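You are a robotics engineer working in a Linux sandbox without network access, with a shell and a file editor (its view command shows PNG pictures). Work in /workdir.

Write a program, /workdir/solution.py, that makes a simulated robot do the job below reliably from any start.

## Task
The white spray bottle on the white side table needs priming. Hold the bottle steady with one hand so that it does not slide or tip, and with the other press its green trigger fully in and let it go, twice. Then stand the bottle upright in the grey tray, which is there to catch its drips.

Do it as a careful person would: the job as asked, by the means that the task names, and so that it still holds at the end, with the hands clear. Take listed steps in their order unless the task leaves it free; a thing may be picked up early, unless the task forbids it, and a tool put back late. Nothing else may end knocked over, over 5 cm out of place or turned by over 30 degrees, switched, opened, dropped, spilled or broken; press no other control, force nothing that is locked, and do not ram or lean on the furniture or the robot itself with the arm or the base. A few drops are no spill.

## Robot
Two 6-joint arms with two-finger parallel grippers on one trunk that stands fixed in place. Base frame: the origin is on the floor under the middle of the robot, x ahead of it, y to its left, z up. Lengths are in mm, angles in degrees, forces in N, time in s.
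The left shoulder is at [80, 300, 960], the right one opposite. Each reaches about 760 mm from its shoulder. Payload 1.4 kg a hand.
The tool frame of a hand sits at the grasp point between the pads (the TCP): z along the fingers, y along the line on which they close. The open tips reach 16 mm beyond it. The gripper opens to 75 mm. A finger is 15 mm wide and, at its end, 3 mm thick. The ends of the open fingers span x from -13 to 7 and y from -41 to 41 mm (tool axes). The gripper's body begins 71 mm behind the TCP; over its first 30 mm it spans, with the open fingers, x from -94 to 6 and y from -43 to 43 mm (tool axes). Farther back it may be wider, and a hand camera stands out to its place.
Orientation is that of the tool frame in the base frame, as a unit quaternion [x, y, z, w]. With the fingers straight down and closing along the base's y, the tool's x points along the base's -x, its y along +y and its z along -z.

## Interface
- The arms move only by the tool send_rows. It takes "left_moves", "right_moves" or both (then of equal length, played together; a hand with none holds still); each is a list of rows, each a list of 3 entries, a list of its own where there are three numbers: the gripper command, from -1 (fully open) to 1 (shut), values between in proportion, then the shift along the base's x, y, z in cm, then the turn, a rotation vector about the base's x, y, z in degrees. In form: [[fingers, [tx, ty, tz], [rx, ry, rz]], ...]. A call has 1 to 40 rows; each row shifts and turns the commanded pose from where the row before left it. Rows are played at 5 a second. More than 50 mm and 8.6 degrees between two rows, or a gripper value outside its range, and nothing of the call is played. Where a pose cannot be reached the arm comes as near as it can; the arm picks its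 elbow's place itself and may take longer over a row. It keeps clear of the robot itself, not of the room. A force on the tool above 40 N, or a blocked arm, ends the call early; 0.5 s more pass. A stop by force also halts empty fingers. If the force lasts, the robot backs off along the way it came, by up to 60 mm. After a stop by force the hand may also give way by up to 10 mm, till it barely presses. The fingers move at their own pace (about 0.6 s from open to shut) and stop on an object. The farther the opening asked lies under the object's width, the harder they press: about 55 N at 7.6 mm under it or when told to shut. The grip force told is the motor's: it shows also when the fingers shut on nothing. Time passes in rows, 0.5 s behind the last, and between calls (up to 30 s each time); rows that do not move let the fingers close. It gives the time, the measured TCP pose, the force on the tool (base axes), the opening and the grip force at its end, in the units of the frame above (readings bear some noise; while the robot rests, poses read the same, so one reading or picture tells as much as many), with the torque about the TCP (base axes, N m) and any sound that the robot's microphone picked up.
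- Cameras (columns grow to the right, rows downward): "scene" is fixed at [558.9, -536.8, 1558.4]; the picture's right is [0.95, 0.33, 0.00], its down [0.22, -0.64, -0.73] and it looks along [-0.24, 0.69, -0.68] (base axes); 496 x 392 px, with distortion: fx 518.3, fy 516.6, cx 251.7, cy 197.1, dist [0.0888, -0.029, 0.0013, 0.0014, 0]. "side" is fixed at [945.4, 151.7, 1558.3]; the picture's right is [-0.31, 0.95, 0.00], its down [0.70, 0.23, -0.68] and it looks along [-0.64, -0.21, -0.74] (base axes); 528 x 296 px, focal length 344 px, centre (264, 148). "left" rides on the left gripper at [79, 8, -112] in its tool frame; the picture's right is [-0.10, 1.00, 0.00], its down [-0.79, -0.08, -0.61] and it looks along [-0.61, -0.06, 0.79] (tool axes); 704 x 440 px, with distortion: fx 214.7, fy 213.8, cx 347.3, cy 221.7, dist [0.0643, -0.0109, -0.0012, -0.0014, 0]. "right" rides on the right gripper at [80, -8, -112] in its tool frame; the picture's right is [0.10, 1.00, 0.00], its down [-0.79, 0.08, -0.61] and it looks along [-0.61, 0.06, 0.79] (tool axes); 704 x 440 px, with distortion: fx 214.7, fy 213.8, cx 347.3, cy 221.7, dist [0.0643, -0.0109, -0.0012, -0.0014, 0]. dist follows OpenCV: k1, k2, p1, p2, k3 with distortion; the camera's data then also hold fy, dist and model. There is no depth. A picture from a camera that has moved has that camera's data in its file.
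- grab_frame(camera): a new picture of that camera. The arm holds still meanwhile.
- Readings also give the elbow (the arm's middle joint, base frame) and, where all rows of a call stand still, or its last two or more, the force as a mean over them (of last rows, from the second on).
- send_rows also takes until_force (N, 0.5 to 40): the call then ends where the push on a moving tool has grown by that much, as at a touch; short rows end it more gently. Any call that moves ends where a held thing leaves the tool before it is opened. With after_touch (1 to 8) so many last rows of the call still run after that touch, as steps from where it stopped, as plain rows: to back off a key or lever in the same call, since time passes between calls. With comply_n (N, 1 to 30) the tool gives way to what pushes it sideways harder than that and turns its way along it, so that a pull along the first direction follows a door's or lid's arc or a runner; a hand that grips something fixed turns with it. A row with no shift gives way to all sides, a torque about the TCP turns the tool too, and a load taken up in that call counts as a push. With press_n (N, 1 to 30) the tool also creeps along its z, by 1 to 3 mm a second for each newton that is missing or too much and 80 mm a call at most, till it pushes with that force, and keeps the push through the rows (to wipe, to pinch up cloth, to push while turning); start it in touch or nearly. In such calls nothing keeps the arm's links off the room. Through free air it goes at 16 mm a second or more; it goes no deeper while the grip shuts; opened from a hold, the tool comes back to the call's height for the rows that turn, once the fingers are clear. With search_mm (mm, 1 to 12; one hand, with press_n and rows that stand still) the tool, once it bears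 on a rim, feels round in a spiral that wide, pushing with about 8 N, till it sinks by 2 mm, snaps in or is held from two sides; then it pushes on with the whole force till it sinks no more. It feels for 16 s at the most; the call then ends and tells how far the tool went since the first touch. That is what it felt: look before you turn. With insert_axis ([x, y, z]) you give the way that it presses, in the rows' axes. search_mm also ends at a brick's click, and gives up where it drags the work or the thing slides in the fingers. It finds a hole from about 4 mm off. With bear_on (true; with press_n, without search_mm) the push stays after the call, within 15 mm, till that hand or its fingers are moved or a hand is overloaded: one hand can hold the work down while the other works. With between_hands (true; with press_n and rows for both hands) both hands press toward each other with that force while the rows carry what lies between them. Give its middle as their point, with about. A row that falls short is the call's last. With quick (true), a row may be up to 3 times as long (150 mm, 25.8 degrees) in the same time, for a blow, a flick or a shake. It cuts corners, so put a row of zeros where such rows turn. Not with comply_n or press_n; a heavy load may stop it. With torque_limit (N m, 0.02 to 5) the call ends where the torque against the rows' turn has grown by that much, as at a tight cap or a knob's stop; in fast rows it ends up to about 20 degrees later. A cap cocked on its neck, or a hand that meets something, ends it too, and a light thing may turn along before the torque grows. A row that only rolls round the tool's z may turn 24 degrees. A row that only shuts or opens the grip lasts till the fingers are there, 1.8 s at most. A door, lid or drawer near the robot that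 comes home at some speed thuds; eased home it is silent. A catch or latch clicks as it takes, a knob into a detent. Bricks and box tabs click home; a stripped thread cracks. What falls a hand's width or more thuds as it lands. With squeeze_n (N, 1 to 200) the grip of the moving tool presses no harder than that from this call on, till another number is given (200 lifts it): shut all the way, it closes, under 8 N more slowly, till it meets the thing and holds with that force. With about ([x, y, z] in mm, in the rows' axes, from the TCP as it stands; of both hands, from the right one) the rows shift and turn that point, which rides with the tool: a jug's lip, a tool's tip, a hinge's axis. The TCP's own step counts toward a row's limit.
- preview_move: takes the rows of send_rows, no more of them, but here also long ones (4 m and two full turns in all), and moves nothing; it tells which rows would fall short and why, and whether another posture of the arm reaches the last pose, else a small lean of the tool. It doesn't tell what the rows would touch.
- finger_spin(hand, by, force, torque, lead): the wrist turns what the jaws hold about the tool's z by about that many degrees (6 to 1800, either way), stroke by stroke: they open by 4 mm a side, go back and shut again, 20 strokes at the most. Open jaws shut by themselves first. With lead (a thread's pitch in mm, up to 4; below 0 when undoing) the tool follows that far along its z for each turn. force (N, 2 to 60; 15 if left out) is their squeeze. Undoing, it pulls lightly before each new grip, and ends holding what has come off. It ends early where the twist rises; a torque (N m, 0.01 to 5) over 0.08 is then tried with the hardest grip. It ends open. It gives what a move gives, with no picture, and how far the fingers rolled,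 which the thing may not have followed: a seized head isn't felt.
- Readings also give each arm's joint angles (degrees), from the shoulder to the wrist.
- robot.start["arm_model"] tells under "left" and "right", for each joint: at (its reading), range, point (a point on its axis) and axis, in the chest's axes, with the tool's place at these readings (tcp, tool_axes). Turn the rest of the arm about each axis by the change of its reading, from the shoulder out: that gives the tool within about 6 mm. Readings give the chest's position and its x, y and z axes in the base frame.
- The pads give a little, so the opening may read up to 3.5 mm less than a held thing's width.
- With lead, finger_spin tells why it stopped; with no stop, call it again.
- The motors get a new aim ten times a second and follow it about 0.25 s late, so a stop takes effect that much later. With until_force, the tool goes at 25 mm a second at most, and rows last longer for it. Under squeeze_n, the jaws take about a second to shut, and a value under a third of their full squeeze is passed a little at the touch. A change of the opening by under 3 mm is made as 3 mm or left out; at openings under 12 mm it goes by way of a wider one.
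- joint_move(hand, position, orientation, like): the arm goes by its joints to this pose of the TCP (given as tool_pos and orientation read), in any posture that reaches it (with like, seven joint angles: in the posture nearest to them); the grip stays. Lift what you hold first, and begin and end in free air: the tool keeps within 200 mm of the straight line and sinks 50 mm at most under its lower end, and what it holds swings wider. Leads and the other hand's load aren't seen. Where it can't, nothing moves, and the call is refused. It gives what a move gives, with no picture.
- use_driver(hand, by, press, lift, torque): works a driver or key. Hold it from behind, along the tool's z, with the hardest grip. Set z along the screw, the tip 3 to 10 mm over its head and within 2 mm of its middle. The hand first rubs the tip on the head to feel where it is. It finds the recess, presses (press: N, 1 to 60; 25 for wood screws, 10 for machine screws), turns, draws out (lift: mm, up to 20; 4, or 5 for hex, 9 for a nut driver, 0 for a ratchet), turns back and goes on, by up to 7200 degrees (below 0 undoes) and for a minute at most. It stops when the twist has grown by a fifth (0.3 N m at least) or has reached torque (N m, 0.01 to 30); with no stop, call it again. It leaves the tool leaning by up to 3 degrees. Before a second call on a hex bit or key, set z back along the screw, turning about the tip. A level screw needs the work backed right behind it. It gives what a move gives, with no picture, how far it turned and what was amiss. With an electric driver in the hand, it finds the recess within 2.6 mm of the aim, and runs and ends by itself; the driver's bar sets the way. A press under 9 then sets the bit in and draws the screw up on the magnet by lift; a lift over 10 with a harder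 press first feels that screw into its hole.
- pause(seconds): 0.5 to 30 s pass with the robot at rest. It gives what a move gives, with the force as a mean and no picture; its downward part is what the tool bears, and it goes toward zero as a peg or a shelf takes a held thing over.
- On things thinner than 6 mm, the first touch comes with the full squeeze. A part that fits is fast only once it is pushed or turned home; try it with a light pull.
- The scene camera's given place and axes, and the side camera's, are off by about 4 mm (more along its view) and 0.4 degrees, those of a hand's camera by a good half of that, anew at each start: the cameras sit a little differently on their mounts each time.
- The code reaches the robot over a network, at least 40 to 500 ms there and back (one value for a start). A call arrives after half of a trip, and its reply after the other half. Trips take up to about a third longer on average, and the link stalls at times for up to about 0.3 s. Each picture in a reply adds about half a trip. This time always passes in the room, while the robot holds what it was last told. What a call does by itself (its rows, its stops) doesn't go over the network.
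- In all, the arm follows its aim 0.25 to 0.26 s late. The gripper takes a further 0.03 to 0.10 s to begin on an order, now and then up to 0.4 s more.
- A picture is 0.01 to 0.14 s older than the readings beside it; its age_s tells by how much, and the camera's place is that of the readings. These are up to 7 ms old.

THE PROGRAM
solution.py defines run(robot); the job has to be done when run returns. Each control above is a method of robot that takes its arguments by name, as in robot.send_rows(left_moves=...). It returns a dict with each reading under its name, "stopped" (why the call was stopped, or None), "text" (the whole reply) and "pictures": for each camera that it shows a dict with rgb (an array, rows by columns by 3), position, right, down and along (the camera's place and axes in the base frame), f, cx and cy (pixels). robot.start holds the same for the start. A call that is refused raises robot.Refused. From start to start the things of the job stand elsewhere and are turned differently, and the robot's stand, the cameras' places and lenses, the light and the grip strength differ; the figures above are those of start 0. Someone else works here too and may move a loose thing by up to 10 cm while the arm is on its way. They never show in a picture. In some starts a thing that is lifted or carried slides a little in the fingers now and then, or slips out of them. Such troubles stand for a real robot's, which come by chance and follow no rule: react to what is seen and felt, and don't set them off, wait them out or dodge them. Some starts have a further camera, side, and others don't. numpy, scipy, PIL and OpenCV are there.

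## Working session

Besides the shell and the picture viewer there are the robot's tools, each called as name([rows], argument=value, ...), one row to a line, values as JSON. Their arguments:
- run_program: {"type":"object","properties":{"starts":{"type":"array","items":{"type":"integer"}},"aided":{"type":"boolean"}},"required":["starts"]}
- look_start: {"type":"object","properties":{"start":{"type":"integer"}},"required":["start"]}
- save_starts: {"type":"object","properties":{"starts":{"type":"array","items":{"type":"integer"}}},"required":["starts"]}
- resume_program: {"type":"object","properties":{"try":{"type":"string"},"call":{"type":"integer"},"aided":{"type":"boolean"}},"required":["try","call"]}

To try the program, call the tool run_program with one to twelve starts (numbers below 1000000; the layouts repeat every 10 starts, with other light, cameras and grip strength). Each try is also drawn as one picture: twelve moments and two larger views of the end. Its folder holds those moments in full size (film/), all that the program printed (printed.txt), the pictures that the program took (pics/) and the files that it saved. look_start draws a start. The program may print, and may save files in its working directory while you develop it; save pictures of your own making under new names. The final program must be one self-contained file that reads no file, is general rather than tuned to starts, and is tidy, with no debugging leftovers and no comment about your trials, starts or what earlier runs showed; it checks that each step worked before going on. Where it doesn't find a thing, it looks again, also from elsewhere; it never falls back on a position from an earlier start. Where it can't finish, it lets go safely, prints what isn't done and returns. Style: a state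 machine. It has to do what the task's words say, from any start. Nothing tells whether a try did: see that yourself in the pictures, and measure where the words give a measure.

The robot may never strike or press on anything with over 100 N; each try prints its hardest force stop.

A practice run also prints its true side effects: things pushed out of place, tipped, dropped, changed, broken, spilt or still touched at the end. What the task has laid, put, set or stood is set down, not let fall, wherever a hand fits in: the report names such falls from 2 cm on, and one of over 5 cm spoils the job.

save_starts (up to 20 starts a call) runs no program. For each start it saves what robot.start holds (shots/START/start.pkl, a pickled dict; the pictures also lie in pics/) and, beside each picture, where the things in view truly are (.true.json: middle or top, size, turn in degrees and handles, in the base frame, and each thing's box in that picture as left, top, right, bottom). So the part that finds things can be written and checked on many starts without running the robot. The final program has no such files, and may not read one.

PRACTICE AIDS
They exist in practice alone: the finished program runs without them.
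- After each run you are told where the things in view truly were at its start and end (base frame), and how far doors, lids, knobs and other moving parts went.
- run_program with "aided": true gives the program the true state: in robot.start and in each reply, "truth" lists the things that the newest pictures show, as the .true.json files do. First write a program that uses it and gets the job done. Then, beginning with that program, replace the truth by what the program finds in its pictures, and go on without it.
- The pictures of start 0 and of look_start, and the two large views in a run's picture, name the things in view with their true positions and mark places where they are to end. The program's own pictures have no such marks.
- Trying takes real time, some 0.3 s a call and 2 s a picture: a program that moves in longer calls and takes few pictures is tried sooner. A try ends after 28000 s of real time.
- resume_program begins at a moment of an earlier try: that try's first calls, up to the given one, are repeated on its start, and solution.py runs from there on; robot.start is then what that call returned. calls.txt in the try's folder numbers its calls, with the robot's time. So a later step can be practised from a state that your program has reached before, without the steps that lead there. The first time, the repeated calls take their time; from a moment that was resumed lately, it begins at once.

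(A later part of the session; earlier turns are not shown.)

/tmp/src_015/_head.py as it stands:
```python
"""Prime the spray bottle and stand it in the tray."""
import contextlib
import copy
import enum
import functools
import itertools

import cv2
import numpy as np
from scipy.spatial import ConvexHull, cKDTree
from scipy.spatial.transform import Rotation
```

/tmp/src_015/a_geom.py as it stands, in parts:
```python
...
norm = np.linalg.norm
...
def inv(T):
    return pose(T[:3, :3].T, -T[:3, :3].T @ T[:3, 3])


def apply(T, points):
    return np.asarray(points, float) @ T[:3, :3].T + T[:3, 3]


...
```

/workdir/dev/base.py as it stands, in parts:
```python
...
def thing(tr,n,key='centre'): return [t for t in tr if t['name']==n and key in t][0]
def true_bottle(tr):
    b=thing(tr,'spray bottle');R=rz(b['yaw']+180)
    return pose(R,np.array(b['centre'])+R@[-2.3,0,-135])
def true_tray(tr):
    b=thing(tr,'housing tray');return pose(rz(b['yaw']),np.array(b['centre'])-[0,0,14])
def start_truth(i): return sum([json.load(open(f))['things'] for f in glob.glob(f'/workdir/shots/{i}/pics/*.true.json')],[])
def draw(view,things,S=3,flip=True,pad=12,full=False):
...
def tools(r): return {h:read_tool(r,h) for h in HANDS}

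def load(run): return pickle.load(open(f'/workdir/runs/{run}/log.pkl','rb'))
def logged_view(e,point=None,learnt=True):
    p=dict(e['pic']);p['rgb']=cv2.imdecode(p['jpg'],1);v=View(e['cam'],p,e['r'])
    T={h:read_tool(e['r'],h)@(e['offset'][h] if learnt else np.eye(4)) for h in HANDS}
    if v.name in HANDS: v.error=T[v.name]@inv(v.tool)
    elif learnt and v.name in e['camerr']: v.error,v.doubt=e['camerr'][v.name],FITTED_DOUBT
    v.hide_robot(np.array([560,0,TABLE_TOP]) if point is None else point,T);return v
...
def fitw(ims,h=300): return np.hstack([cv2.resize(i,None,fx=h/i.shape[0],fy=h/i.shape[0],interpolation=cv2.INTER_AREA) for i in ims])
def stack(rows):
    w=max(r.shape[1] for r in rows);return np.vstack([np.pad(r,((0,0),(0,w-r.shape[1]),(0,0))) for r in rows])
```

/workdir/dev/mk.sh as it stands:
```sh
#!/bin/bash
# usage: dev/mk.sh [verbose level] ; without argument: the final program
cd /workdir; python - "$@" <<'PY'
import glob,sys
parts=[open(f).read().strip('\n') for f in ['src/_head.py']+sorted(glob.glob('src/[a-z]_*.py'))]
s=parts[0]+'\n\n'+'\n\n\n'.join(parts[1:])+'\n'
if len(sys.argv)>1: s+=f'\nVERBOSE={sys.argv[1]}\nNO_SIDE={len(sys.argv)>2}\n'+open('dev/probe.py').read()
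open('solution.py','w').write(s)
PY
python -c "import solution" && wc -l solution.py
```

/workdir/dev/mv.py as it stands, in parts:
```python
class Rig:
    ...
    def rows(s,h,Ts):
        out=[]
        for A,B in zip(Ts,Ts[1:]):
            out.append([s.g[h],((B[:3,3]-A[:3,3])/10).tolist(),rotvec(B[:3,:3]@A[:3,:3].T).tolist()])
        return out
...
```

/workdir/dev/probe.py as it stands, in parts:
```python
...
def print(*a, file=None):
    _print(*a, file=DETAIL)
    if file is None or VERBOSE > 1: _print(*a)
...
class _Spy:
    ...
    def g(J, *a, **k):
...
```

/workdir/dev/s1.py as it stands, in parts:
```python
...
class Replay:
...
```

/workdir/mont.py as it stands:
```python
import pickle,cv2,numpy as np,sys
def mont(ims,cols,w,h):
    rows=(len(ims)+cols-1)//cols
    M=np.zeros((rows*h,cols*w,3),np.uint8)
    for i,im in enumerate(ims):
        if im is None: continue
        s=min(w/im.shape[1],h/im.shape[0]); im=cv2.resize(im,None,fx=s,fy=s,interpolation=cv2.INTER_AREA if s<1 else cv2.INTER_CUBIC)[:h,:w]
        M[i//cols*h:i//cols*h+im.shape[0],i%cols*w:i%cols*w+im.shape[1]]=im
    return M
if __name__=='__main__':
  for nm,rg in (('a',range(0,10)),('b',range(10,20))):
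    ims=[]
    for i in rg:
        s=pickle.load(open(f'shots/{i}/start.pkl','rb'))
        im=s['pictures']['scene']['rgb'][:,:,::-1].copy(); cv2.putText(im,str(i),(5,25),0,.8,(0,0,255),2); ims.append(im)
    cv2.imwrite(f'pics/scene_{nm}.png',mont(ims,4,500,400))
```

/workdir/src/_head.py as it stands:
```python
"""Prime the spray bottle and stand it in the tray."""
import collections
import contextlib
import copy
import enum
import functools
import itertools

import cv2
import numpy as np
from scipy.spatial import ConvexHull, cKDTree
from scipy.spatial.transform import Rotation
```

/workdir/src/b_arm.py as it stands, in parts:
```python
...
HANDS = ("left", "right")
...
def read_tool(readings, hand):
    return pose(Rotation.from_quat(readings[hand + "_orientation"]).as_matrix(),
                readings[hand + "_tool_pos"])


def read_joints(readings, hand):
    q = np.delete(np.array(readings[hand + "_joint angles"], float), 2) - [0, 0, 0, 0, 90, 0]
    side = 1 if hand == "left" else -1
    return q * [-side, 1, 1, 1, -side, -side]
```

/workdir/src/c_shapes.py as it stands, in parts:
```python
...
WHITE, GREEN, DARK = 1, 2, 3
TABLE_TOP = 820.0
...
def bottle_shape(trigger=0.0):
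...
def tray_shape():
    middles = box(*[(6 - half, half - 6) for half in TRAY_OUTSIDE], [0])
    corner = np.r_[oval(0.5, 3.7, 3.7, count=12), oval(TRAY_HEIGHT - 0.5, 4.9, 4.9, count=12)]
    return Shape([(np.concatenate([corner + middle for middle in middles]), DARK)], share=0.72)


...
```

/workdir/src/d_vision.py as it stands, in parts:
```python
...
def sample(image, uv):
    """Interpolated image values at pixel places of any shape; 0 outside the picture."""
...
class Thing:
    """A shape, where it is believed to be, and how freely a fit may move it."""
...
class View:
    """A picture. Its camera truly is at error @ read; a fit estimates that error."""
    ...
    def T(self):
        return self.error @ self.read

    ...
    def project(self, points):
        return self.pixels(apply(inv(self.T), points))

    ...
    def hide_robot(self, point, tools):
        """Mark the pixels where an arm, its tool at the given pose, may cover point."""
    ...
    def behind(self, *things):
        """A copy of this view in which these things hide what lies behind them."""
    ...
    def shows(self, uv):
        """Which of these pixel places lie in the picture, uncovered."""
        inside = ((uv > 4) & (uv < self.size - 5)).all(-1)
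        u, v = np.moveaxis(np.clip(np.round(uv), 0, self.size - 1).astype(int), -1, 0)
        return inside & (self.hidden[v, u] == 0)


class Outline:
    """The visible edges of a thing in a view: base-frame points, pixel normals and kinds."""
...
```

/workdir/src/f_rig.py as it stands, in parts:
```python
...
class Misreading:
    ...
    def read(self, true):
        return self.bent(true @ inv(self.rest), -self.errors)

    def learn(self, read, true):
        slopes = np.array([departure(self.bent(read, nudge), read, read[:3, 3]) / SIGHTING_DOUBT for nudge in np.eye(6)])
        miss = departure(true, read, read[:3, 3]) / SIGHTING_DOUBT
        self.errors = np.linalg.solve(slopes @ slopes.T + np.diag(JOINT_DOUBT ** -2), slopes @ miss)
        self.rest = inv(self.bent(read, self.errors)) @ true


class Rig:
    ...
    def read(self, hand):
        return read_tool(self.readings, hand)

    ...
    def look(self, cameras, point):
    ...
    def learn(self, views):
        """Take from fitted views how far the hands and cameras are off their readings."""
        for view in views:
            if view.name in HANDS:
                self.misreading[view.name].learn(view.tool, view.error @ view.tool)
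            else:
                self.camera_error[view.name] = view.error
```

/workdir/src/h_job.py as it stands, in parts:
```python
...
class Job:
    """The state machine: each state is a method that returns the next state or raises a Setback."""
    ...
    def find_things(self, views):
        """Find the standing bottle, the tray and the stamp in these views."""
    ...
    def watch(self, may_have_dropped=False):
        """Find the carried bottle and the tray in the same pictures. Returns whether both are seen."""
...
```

```bash
cd /workdir; head -8 runs/027_start42/printed.txt | cut -c1-200; python - <<'E'
exec(open('/workdir/dev/base.py').read())
for run in ['026_start42','025_start37','026_start44','026_start40']:
  L=load(run);print(run)
  for e in L:
    if e['state'] in('reach_trigger','press','let_go') and e['cam'] in HANDS:
        h=e['cam'];r=e['r'];print(e['n'],e['state'],np.array(r[h+'_tool_pos']),read_joints(r,h),np.array(r[h+'_wrist_force']),np.array(r[h+'_moment'])*10,r[h+'_grip_width'])
E
```

```text
start w 75.0 f 0.1 heard None trig -0.0 z [542.1, -97.5, 1017.3] None
to 62 w 62.0 f 0.1 heard None trig -0.0 z [540.4, -99.2, 1011.0] None
the left arm stopped (stopped in row 1 (left hand): the held thing left the tool; the commanded pose is now the measured one)
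to 56 w 55.5 f 6.2 heard None trig 3.4 z [539.3, -98.8, 1010.5] stopped in row 1 (left hand): the held thing left the tool; the commanded pose is now the measured one
the left arm stopped (stopped in row 2 (left hand): the held thing left the tool; the commanded pose is now the measured one)
to 52 w 51.0 f 7.2 heard None trig 7.9 z [537.7, -99.1, 1010.2] stopped in row 2 (left hand): the held thing left the tool; the commanded pose is now the measured one
to 49 w 49.8 f 8.3 heard click trig 9.1 z [537.3, -99.1, 1010.3] None
the left arm stopped (stopped in row 2 (left hand): the held thing left the tool; the commanded pose is now the measured one)
026_start42
26 reach_trigger [ 540.4   42.6 1024. ] [-10.7  42.7  95.8 -76.1  72.6 -24. ] [3.1 1.4 1.1] [-0.2 -0.2  0.3] 75.0
32 reach_trigger [ 534.8  -23.9 1001.7] [-18.3  47.6  91.8 -72.   66.8 -19.3] [-1.3  1.  -1.2] [-0.2 -0.5  0.1] 75.0
37 reach_trigger [ 539.1  -56.4 1006.9] [-21.7  49.2  86.9 -66.8  63.  -17.1] [-1.7  0.6 -0.3] [-0.5 -0.7  0.3] 75.0
40 reach_trigger [ 542.   -97.1 1017.1] [-25.7  51.9  79.  -60.3  59.3 -15.3] [-6.5  3.4  1.2] [-0.1  0.4 -0.4] 75.0
42 press [ 534.  -100.6 1011.4] [-26.2  51.7  79.9 -59.8  59.8 -17.5] [ 4.4 -1.  -0.4] [-2.1  4.1 -2.9] 40.3
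45 let_go [ 543.3  -97.1 1017.3] [-25.7  52.   78.9 -60.3  59.1 -15.1] [-0.6  0.2  0.7] [0.4 1.1 0.6] 75.0
46 let_go [ 543.3  -97.1 1017.3] [-25.7  52.   78.9 -60.3  59.1 -15.1] [-0.6  0.2  0.7] [0.4 1.1 0.6] 75.0
80 reach_trigger [ 547.7   48.5 1031.4] [-10.   39.7  92.8 -58.9  75.3 -13.6] [0.2 0.5 1.5] [-0.2  0.4  0.2] 75.0
87 reach_trigger [ 543.8  -26.8 1009.7] [-18.2  46.2  86.9 -58.   69.2 -12.2] [ 2.8 -0.9 -0.5] [0.1 0.  0. ] 75.0
90 reach_trigger [ 547.5  -54.3 1011.4] [-21.1  48.3  82.4 -54.6  66.1 -11. ] [-6.7  2.3  0.5] [ 0.2 -0.3 -0.4] 75.0
92 reach_trigger [ 549.   -95.5 1015.9] [-25.2  51.1  75.6 -48.8  61.4  -9.2] [-4.8  3.1  0.2] [ 0.  -0.3 -0.6] 75.0
98 press [ 537.4  -97.8 1014. ] [-25.7  49.8  77.7 -48.4  62.  -11.1] [ 3.4 -0.1  0.8] [-1.7  3.3 -2.1] 40.3
103 let_go [ 548.5  -96.3 1019.8] [-25.4  50.7  75.7 -48.8  61.1  -8.8] [-3.2  1.7  1.8] [ 0.  -0.7  0.4] 75.0
104 let_go [ 548.5  -96.3 1019.8] [-25.4  50.7  75.7 -48.8  61.1  -8.8] [-3.2  1.7  1.8] [ 0.  -0.7  0.4] 75.0
025_start37
69 reach_trigger [ 394.1  -35.5 1084.6] [-24.6  21.2 107.5 -54.7  79.2 -19.1] [ 2.8 -1.3  2. ] [-0.3  0.   0.4] 74.9
72 reach_trigger [404.3 -40.2 999.2] [-24.5  34.7 110.6 -73.8  79.5 -23.1] [-3.1 -0.3  3.5] [0.4 0.3 0.4] 74.9
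77 reach_trigger [ 397.9  -72.4 1004.8] [-28.7  33.8 108.7 -66.   74.9 -17.5] [ 0.6  0.8 -3. ] [ 0.1 -0.6 -0.1] 74.9
81 reach_trigger [ 387.8 -111.6 1004.6] [-33.9  34.5 105.4 -58.5  69.6 -12.3] [-2.8  1.4  0.5] [ 0.1 -0.1  0.2] 74.9
83 press [ 379.1 -111.3 1002.7] [-34.3  34.1 106.2 -58.2  70.1 -14.8] [-0.5  1.   1.8] [-0.5  3.7  0.7] 48.3
89 let_go [ 385.9 -110.4 1002.4] [-33.9  34.6 106.1 -59.5  69.6 -12.9] [ 3.1 -3.3  0. ] [0.  0.3 0.3] 74.9
90 let_go [ 385.9 -110.4 1002.4] [-33.9  34.6 106.1 -59.5  69.6 -12.9] [ 3.1 -3.3  0. ] [0.  0.3 0.3] 74.9
92 press [ 379.5 -108.4  996.8] [-34.   34.4 107.5 -59.9  69.7 -15.2] [ 0.4 -0.2  0. ] [-1.4  2.7  1.2] 42.2
97 let_go [ 387.  -110.2 1007.5] [-33.8  34.  105.7 -58.8  70.  -11.3] [ 0.9  0.  -3.9] [-0.3 -0.5  0.1] 74.9
98 let_go [ 387.  -110.2 1007.5] [-33.8  34.  105.7 -58.8  70.  -11.3] [ 0.9  0.  -3.9] [-0.3 -0.5  0.1] 74.9
026_start44
24 reach_trigger [ 399.7 -188.9 1110.8] [ -8.8 -13.1 133.  -33.7 -76.    0.8] [ 2.3 -1.4  2.4] [-0.2 -0.3 -0.1] 75.0
28 reach_trigger [ 395.1 -172.4 1022.3] [ -6.   -0.5 147.1 -63.2 -75.1   5.1] [-1.4  0.5  1.8] [ 0.2  0.5 -0.3] 75.0
31 reach_trigger [ 405.9 -138.1 1024.6] [  1.2   0.4 145.  -60.3 -67.5   3.2] [-3.5  0.4 -0.1] [ 0.  -0.2 -0.2] 75.0
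34 reach_trigger [ 421.8 -102.2 1026.4] [  7.9   4.3 141.  -60.4 -60.6   3.1] [-1.  -1.   0.1] [-0.1  0.3  0.3] 75.0
38 press [ 413.1  -97.5 1028.3] [  9.    2.3 142.4 -59.5 -59.3   3.9] [ 4.9 -1.2  0. ] [1.4 2.2 3.3] 50.7
42 let_go [ 418.2  -99.9 1027. ] [  8.6   3.  141.7 -59.3 -59.7   2.3] [-1.7 -0.3 -3. ] [ 0.4 -0.7  0.7] 74.9
43 let_go [ 418.2  -99.9 1027. ] [  8.6   3.  141.7 -59.3 -59.7   2.3] [-1.7 -0.3 -3. ] [ 0.4 -0.7  0.7] 74.9
45 press [ 412.1  -97.1 1024. ] [  8.9   2.8 141.8 -58.  -60.    5.8] [ 3.2 -0.1 -0.1] [ 3.4  4.1 -1.4] 48.3
47 let_go [ 418.7 -101.4 1027.6] [  8.3   2.8 141.7 -59.1 -59.5   2.8] [-1.1  0.3  0.4] [ 0.4  0.7 -0.4] 75.0
48 let_go [ 418.7 -101.4 1027.6] [  8.3   2.8 141.7 -59.1 -59.5   2.8] [-1.1  0.3  0.4] [ 0.4  0.7 -0.4] 75.0
026_start40
25 reach_trigger [ 407.1   13.6 1044.2] [-20.4   9.7 129.1 -53.5  61.   -5. ] [ 0.5 -0.1  1.7] [0.1 0.2 0.4] 74.9
30 reach_trigger [ 412.1  -51.9 1028.3] [-29.5  17.7 122.6 -53.9  51.6  -5.1] [-1.6  1.7 -0.9] [ 0.1  0.3 -0.5] 74.9
32 reach_trigger [ 416.3  -82.8 1028.9] [-33.2  21.4 117.7 -52.9  47.7  -5.1] [-3.3  3.6  0. ] [-0.3 -0.1 -0.8] 74.9
34 reach_trigger [ 420.6 -123.5 1030.1] [-37.4  26.5 110.5 -51.7  43.3  -5.8] [-3.3  4.   0.5] [ 0.1 -0.5 -0.6] 74.9
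36 press [ 416.2 -127.2 1030.4] [-38.1  26.5 110.6 -51.9  42.9  -6.8] [1.3 1.1 2.4] [ 0.1  2.5 -3. ] 50.8
42 let_go [ 421.4 -124.9 1029.9] [-37.6  26.5 110.2 -51.   42.8  -5.5] [ 1.1 -1.4 -3.5] [ 0.  -0.7 -0.2] 74.9
43 let_go [ 421.4 -124.9 1029.9] [-37.6  26.5 110.2 -51.   42.8  -5.5] [ 1.1 -1.4 -3.5] [ 0.  -0.7 -0.2] 74.9
45 press [ 415.9 -126.3 1029.9] [-38.   26.2 110.6 -51.1  43.1  -6.1] [ 4.1 -1.9 -0.3] [-0.5  1.6 -3. ] 50.5
49 let_go [ 420.1 -124.  1030.1] [-37.6  26.2 110.6 -51.1  42.6  -5.7] [ 0.   0.  -1.5] [ 0.  -0.1  0. ] 74.9
50 let_go [ 420.1 -124.  1030.1] [-37.6  26.2 110.6 -51.1  42.6  -5.7] [ 0.   0.  -1.5] [ 0.  -0.1  0. ] 74.9
```

```bash
cd /workdir; cat > dev/t11.py <<'E'
"""t11.py run n... : zoomed pictures of watches with believed bottle and tray (after the watch), cameras refitted"""
exec(open('/workdir/dev/base.py').read())
L=load(sys.argv[1]);rows=[]
for n in map(int,sys.argv[2:]):
    G=[e for e in L if e['n']>=n][:5];nxt=G[4] if len(G)>4 else G[-1];ims=[]
    for e in G[:4]:
        e=dict(e,offset=nxt['offset'],camerr=nxt['camerr'])
        B=read_tool(e['r'],e['carrier'])@e['offset'][e['carrier']]@nxt['in_hand'] if e['carrier'] else nxt['B']
        v=logged_view(e,e['B'][:3,3]);things=[Thing(bottle_shape(),nxt['B']),Thing(tray_shape(),nxt['tray'])]
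        ims.append(draw(v,things,S=4))
    rows.append(fitw(ims,520))
cv2.imwrite('pics/t11.png',stack(rows))
E
python dev/t11.py 026_start43 211 228; grep -n "#2[0-9][0-9] " runs/026_start43/detail.txt | tail -3 | cut -c1-100; python - <<'E'
exec(open('/workdir/dev/base.py').read())
for e in load('026_start43')[-14:]: print(e['n'],e['state'],e['cam'])
E
```

```text
100:#231 312s lower B [718.2 113.  823.1] 148 t0.7 | l [ 2.9  1.2 -2.5] [ 0.7  0.6 -0.2] w32.5 f55.9
101:#236 327s withdraw B [718.2 113.  823.1] 148 t0.7
102:#240 327s survey B [722.3 118.9 819.8] 149 t0.0
207 take_aim right
208 take_aim left
211 take_aim scene
212 take_aim side
213 take_aim right
214 take_aim left
228 lower scene
229 lower side
230 lower right
231 lower left
237 survey scene
238 survey side
239 survey left
240 survey right
```

View /workdir/pics/t11.png

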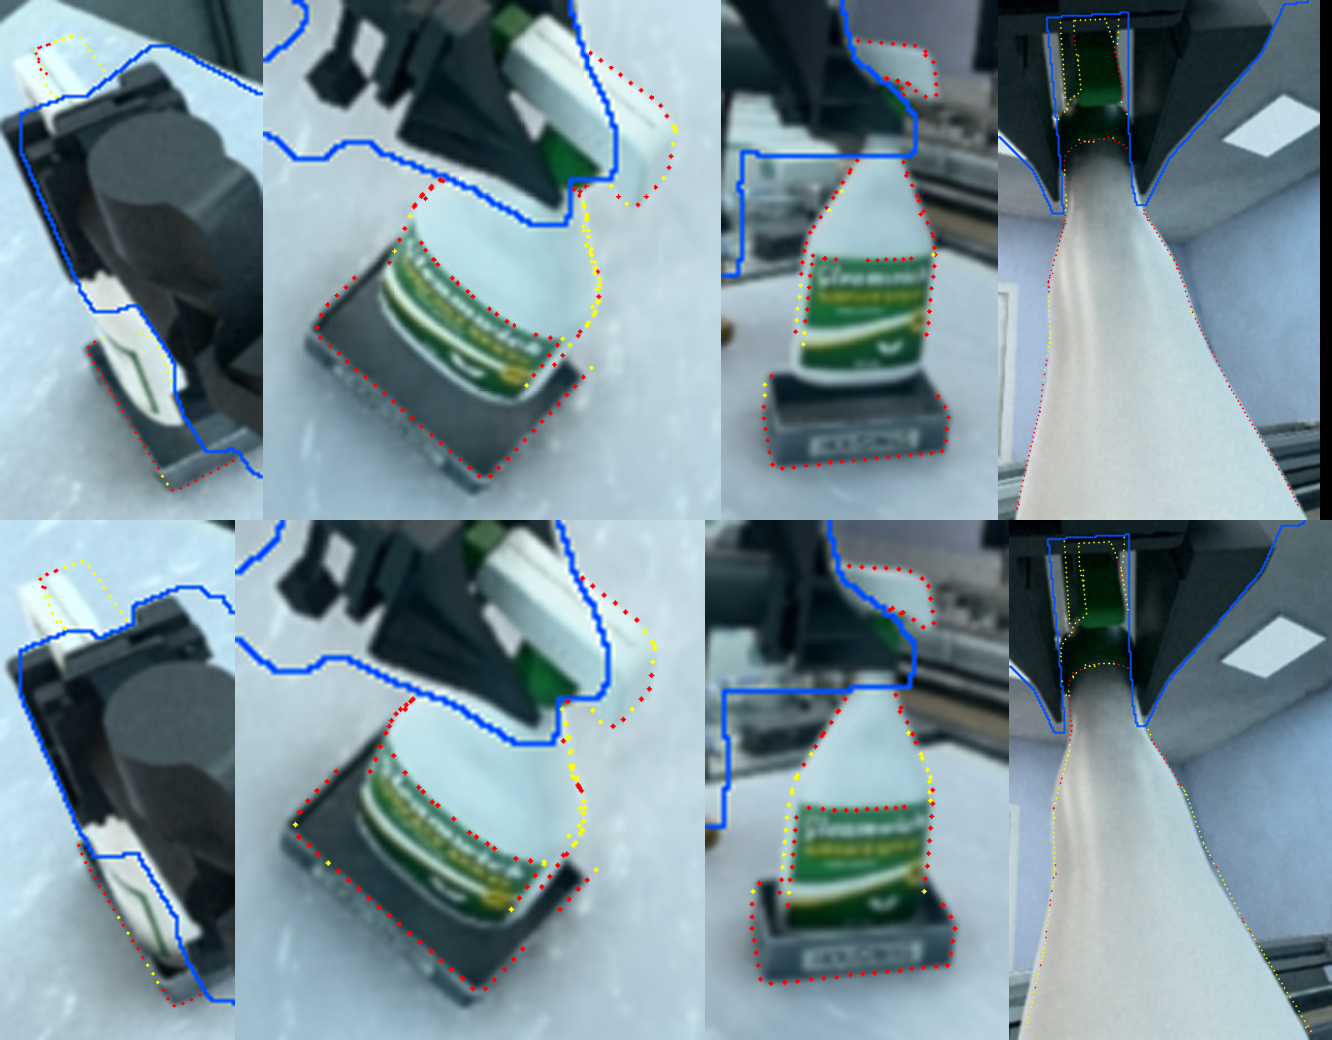

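```bash
cd /workdir; cat > dev/s5.py <<'E'
"""sequential replay of surveys and watches; error of the bottle's base relative to the tray"""
exec(open('/workdir/dev/s1.py').read().split("if __name__")[0])
if os.path.exists(os.environ.get('PATCH','-')): exec(open(os.environ['PATCH']).read())
noside=int(os.environ.get('NOSIDE',0))
def tb(g,name='spray bottle'):
    for x in g:
        if x['truth'] and any(t['name']==name and 'centre' in t for t in x['truth']): return x['truth']
ALL=[]
for run in sys.argv[1:]:
    L=load(run);out=run[1:3]+'/'+run[9:];tray=None;cam={};Tt=true_tray(start_truth(int(run[9:])%10));errs=[];i=0
    while i<len(L):
        e=L[i];g=[e]
        if e['cam']!='scene' or e['state'] not in('survey','take_aim','lower','recover'): i+=1;continue
        while i+len(g)<len(L) and L[i+len(g)]['n']==g[-1]['n']+1 and L[i+len(g)]['cam'] not in [x['cam'] for x in g]: g.append(L[i+len(g)])
        i+=len(g);tr=tb(g)
        if noside: g=[x for x in g if x['cam']!='side']
        R=Replay();J=Job(R);J.rig.readings=e['r'];J.rig.camera_error=cam;J.tray=tray;R.g={x['cam']:x for x in g}
        J.rig.fixed_cameras=[c for c in R.g if c not in HANDS]
        for h in HANDS: J.rig.misreading[h].learn(J.rig.read(h),J.rig.read(h)@e['offset'][h])
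        if e['state']=='survey':
            ok=J.find_things(J.rig.look(list(R.g),np.array([560,0,TABLE_TOP])))
        else:
            J.in_hand,J.carrier=e['in_hand'],e['carrier'];J.bottle=Thing(bottle_shape(),e['B']);ok=J.watch(e['state']=='recover')
        tray=J.tray
        if not ok: out+=' '+e['state'][0]+'!';continue
        if tr:
            if tb(g,'housing tray'): Tt=true_tray(tb(g,'housing tray'))
            Bt=true_bottle(tr);near=norm((Bt-Tt)[:2,3])<40
            d=apply(J.bottle.T,[2.3,0,135])-thing(tr,'spray bottle')['centre']-(tray.T-Tt)[:3,3]
            d=d@Tt[:3,:3]
            if near: out+=f' {e["state"][0]}({d[0]:.0f},{d[1]:.0f},{d[2]:.0f})';errs.append((e['state']!='survey',*d))
        elif norm((J.bottle.T-tray.T)[:2,3])<40: out+=f' {e["state"][0]}[{(inv(tray.T)@J.bottle.T)[:2,3]}]'
    print(out,flush=True);ALL+=errs
if ALL:
  A=np.array(ALL);W=A[A[:,0]==1][:,1:];print('watch rms',np.sqrt((W**2).mean(0)),'max',abs(W).max(0),'n',len(W))
E
cat > dev/s5.sh <<'E'
#!/bin/bash
cd /workdir
python dev/s5.py $(ls runs | grep "^024_") 026_start43 > /tmp/a1 2>&1 &
python dev/s5.py $(ls runs | grep "^025_") 026_start45 > /tmp/a2 2>&1 ; wait; cat /tmp/a1 /tmp/a2
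E
chmod +x dev/s5.sh; time dev/s5.sh
```

```text
24/20 t(-1,-1,0) t(0,-1,-0) l(0,-2,-0) s(-0,0,0)
24/21 t(1,0,1) l(1,-0,0) s(-1,-2,-4)
24/22 t(-3,1,2) t(-4,0,0) t(-3,1,2) l(-3,1,1) s(-0,-1,-3)
24/23 t(-1,-1,-0) t(-1,-2,-1) l(-1,-1,0) s(-1,-1,-2)
24/24 t(0,1,-1) t(0,0,-2) t(0,0,-1) l(-0,0,-1) s(-1,1,-3)
24/25 t(0,1,0) l(0,0,1) s(-1,1,-2)
24/26 t(1,-1,-2) t(0,-0,-1) l(0,-0,-1) s(1,-1,-2)
24/27 t(-1,-0,0) l(0,1,0) s(2,-3,0)
24/28 t(-0,0,-1) t(-1,1,-1) t(-1,1,-1) l(-0,0,-1) s(-1,2,-3)
24/29 t(0,2,1) l(15,7,-11) s(0,1,-3)
26/43 t[[-1.7 26.4]] t[[-1.5 13.6]] t[[0.3 3.3]] l[[-0.6 -0.8]] s[[-1.7 -8.2]]
watch rms [3.  1.6 2.4] max [14.7  7.5 11.5] n 29
25/30 t(1,-0,-1) t(0,-0,-2) t(0,-0,-1) l(1,-0,-1) s(0,-1,-3)
25/31 t(2,1,1) t(2,1,1) l(2,0,0) s(-2,-1,-4)
25/32 t(-2,-1,1) l(-1,-1,1) s(-1,-1,-1)
25/33 t! t(1,0,-1) t(0,2,-1) l(1,1,-1) s(-1,2,-3)
25/34 t(-1,3,0) t(-1,2,-0) l(-2,1,-1) s(-2,5,-3)
25/35 t(-1,2,-0) t(-0,2,0) l(0,3,0) s(-2,-0,-3)
25/36 r! t! l(-1,-3,8) r(-4,-5,2) t(-1,-0,-2) t(-2,-0,-1) t! l(0,-0,-2) s(-3,-2,-5)
25/37 t(0,-0,1) t(-0,0,0) l(1,1,0) s(2,-6,-2)
25/38 t(-1,-1,-2) t(-2,-1,-3) l(-1,0,-1) s(1,0,-3)
25/39 t(1,-1,-2) t(1,1,-0) l(-0,2,-0) s(1,-0,-4)
26/45 t[[0.9 5.4]] t[[1.3 5.7]] l[[ 1.7 -6.9]] s[[ -0.2 -12.5]]
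watch rms [1.3 1.6 1.8] max [3.9 5.4 7.6] n 32
real	8m32.211s
user	15m43.872s
sys	0m10.921s
```

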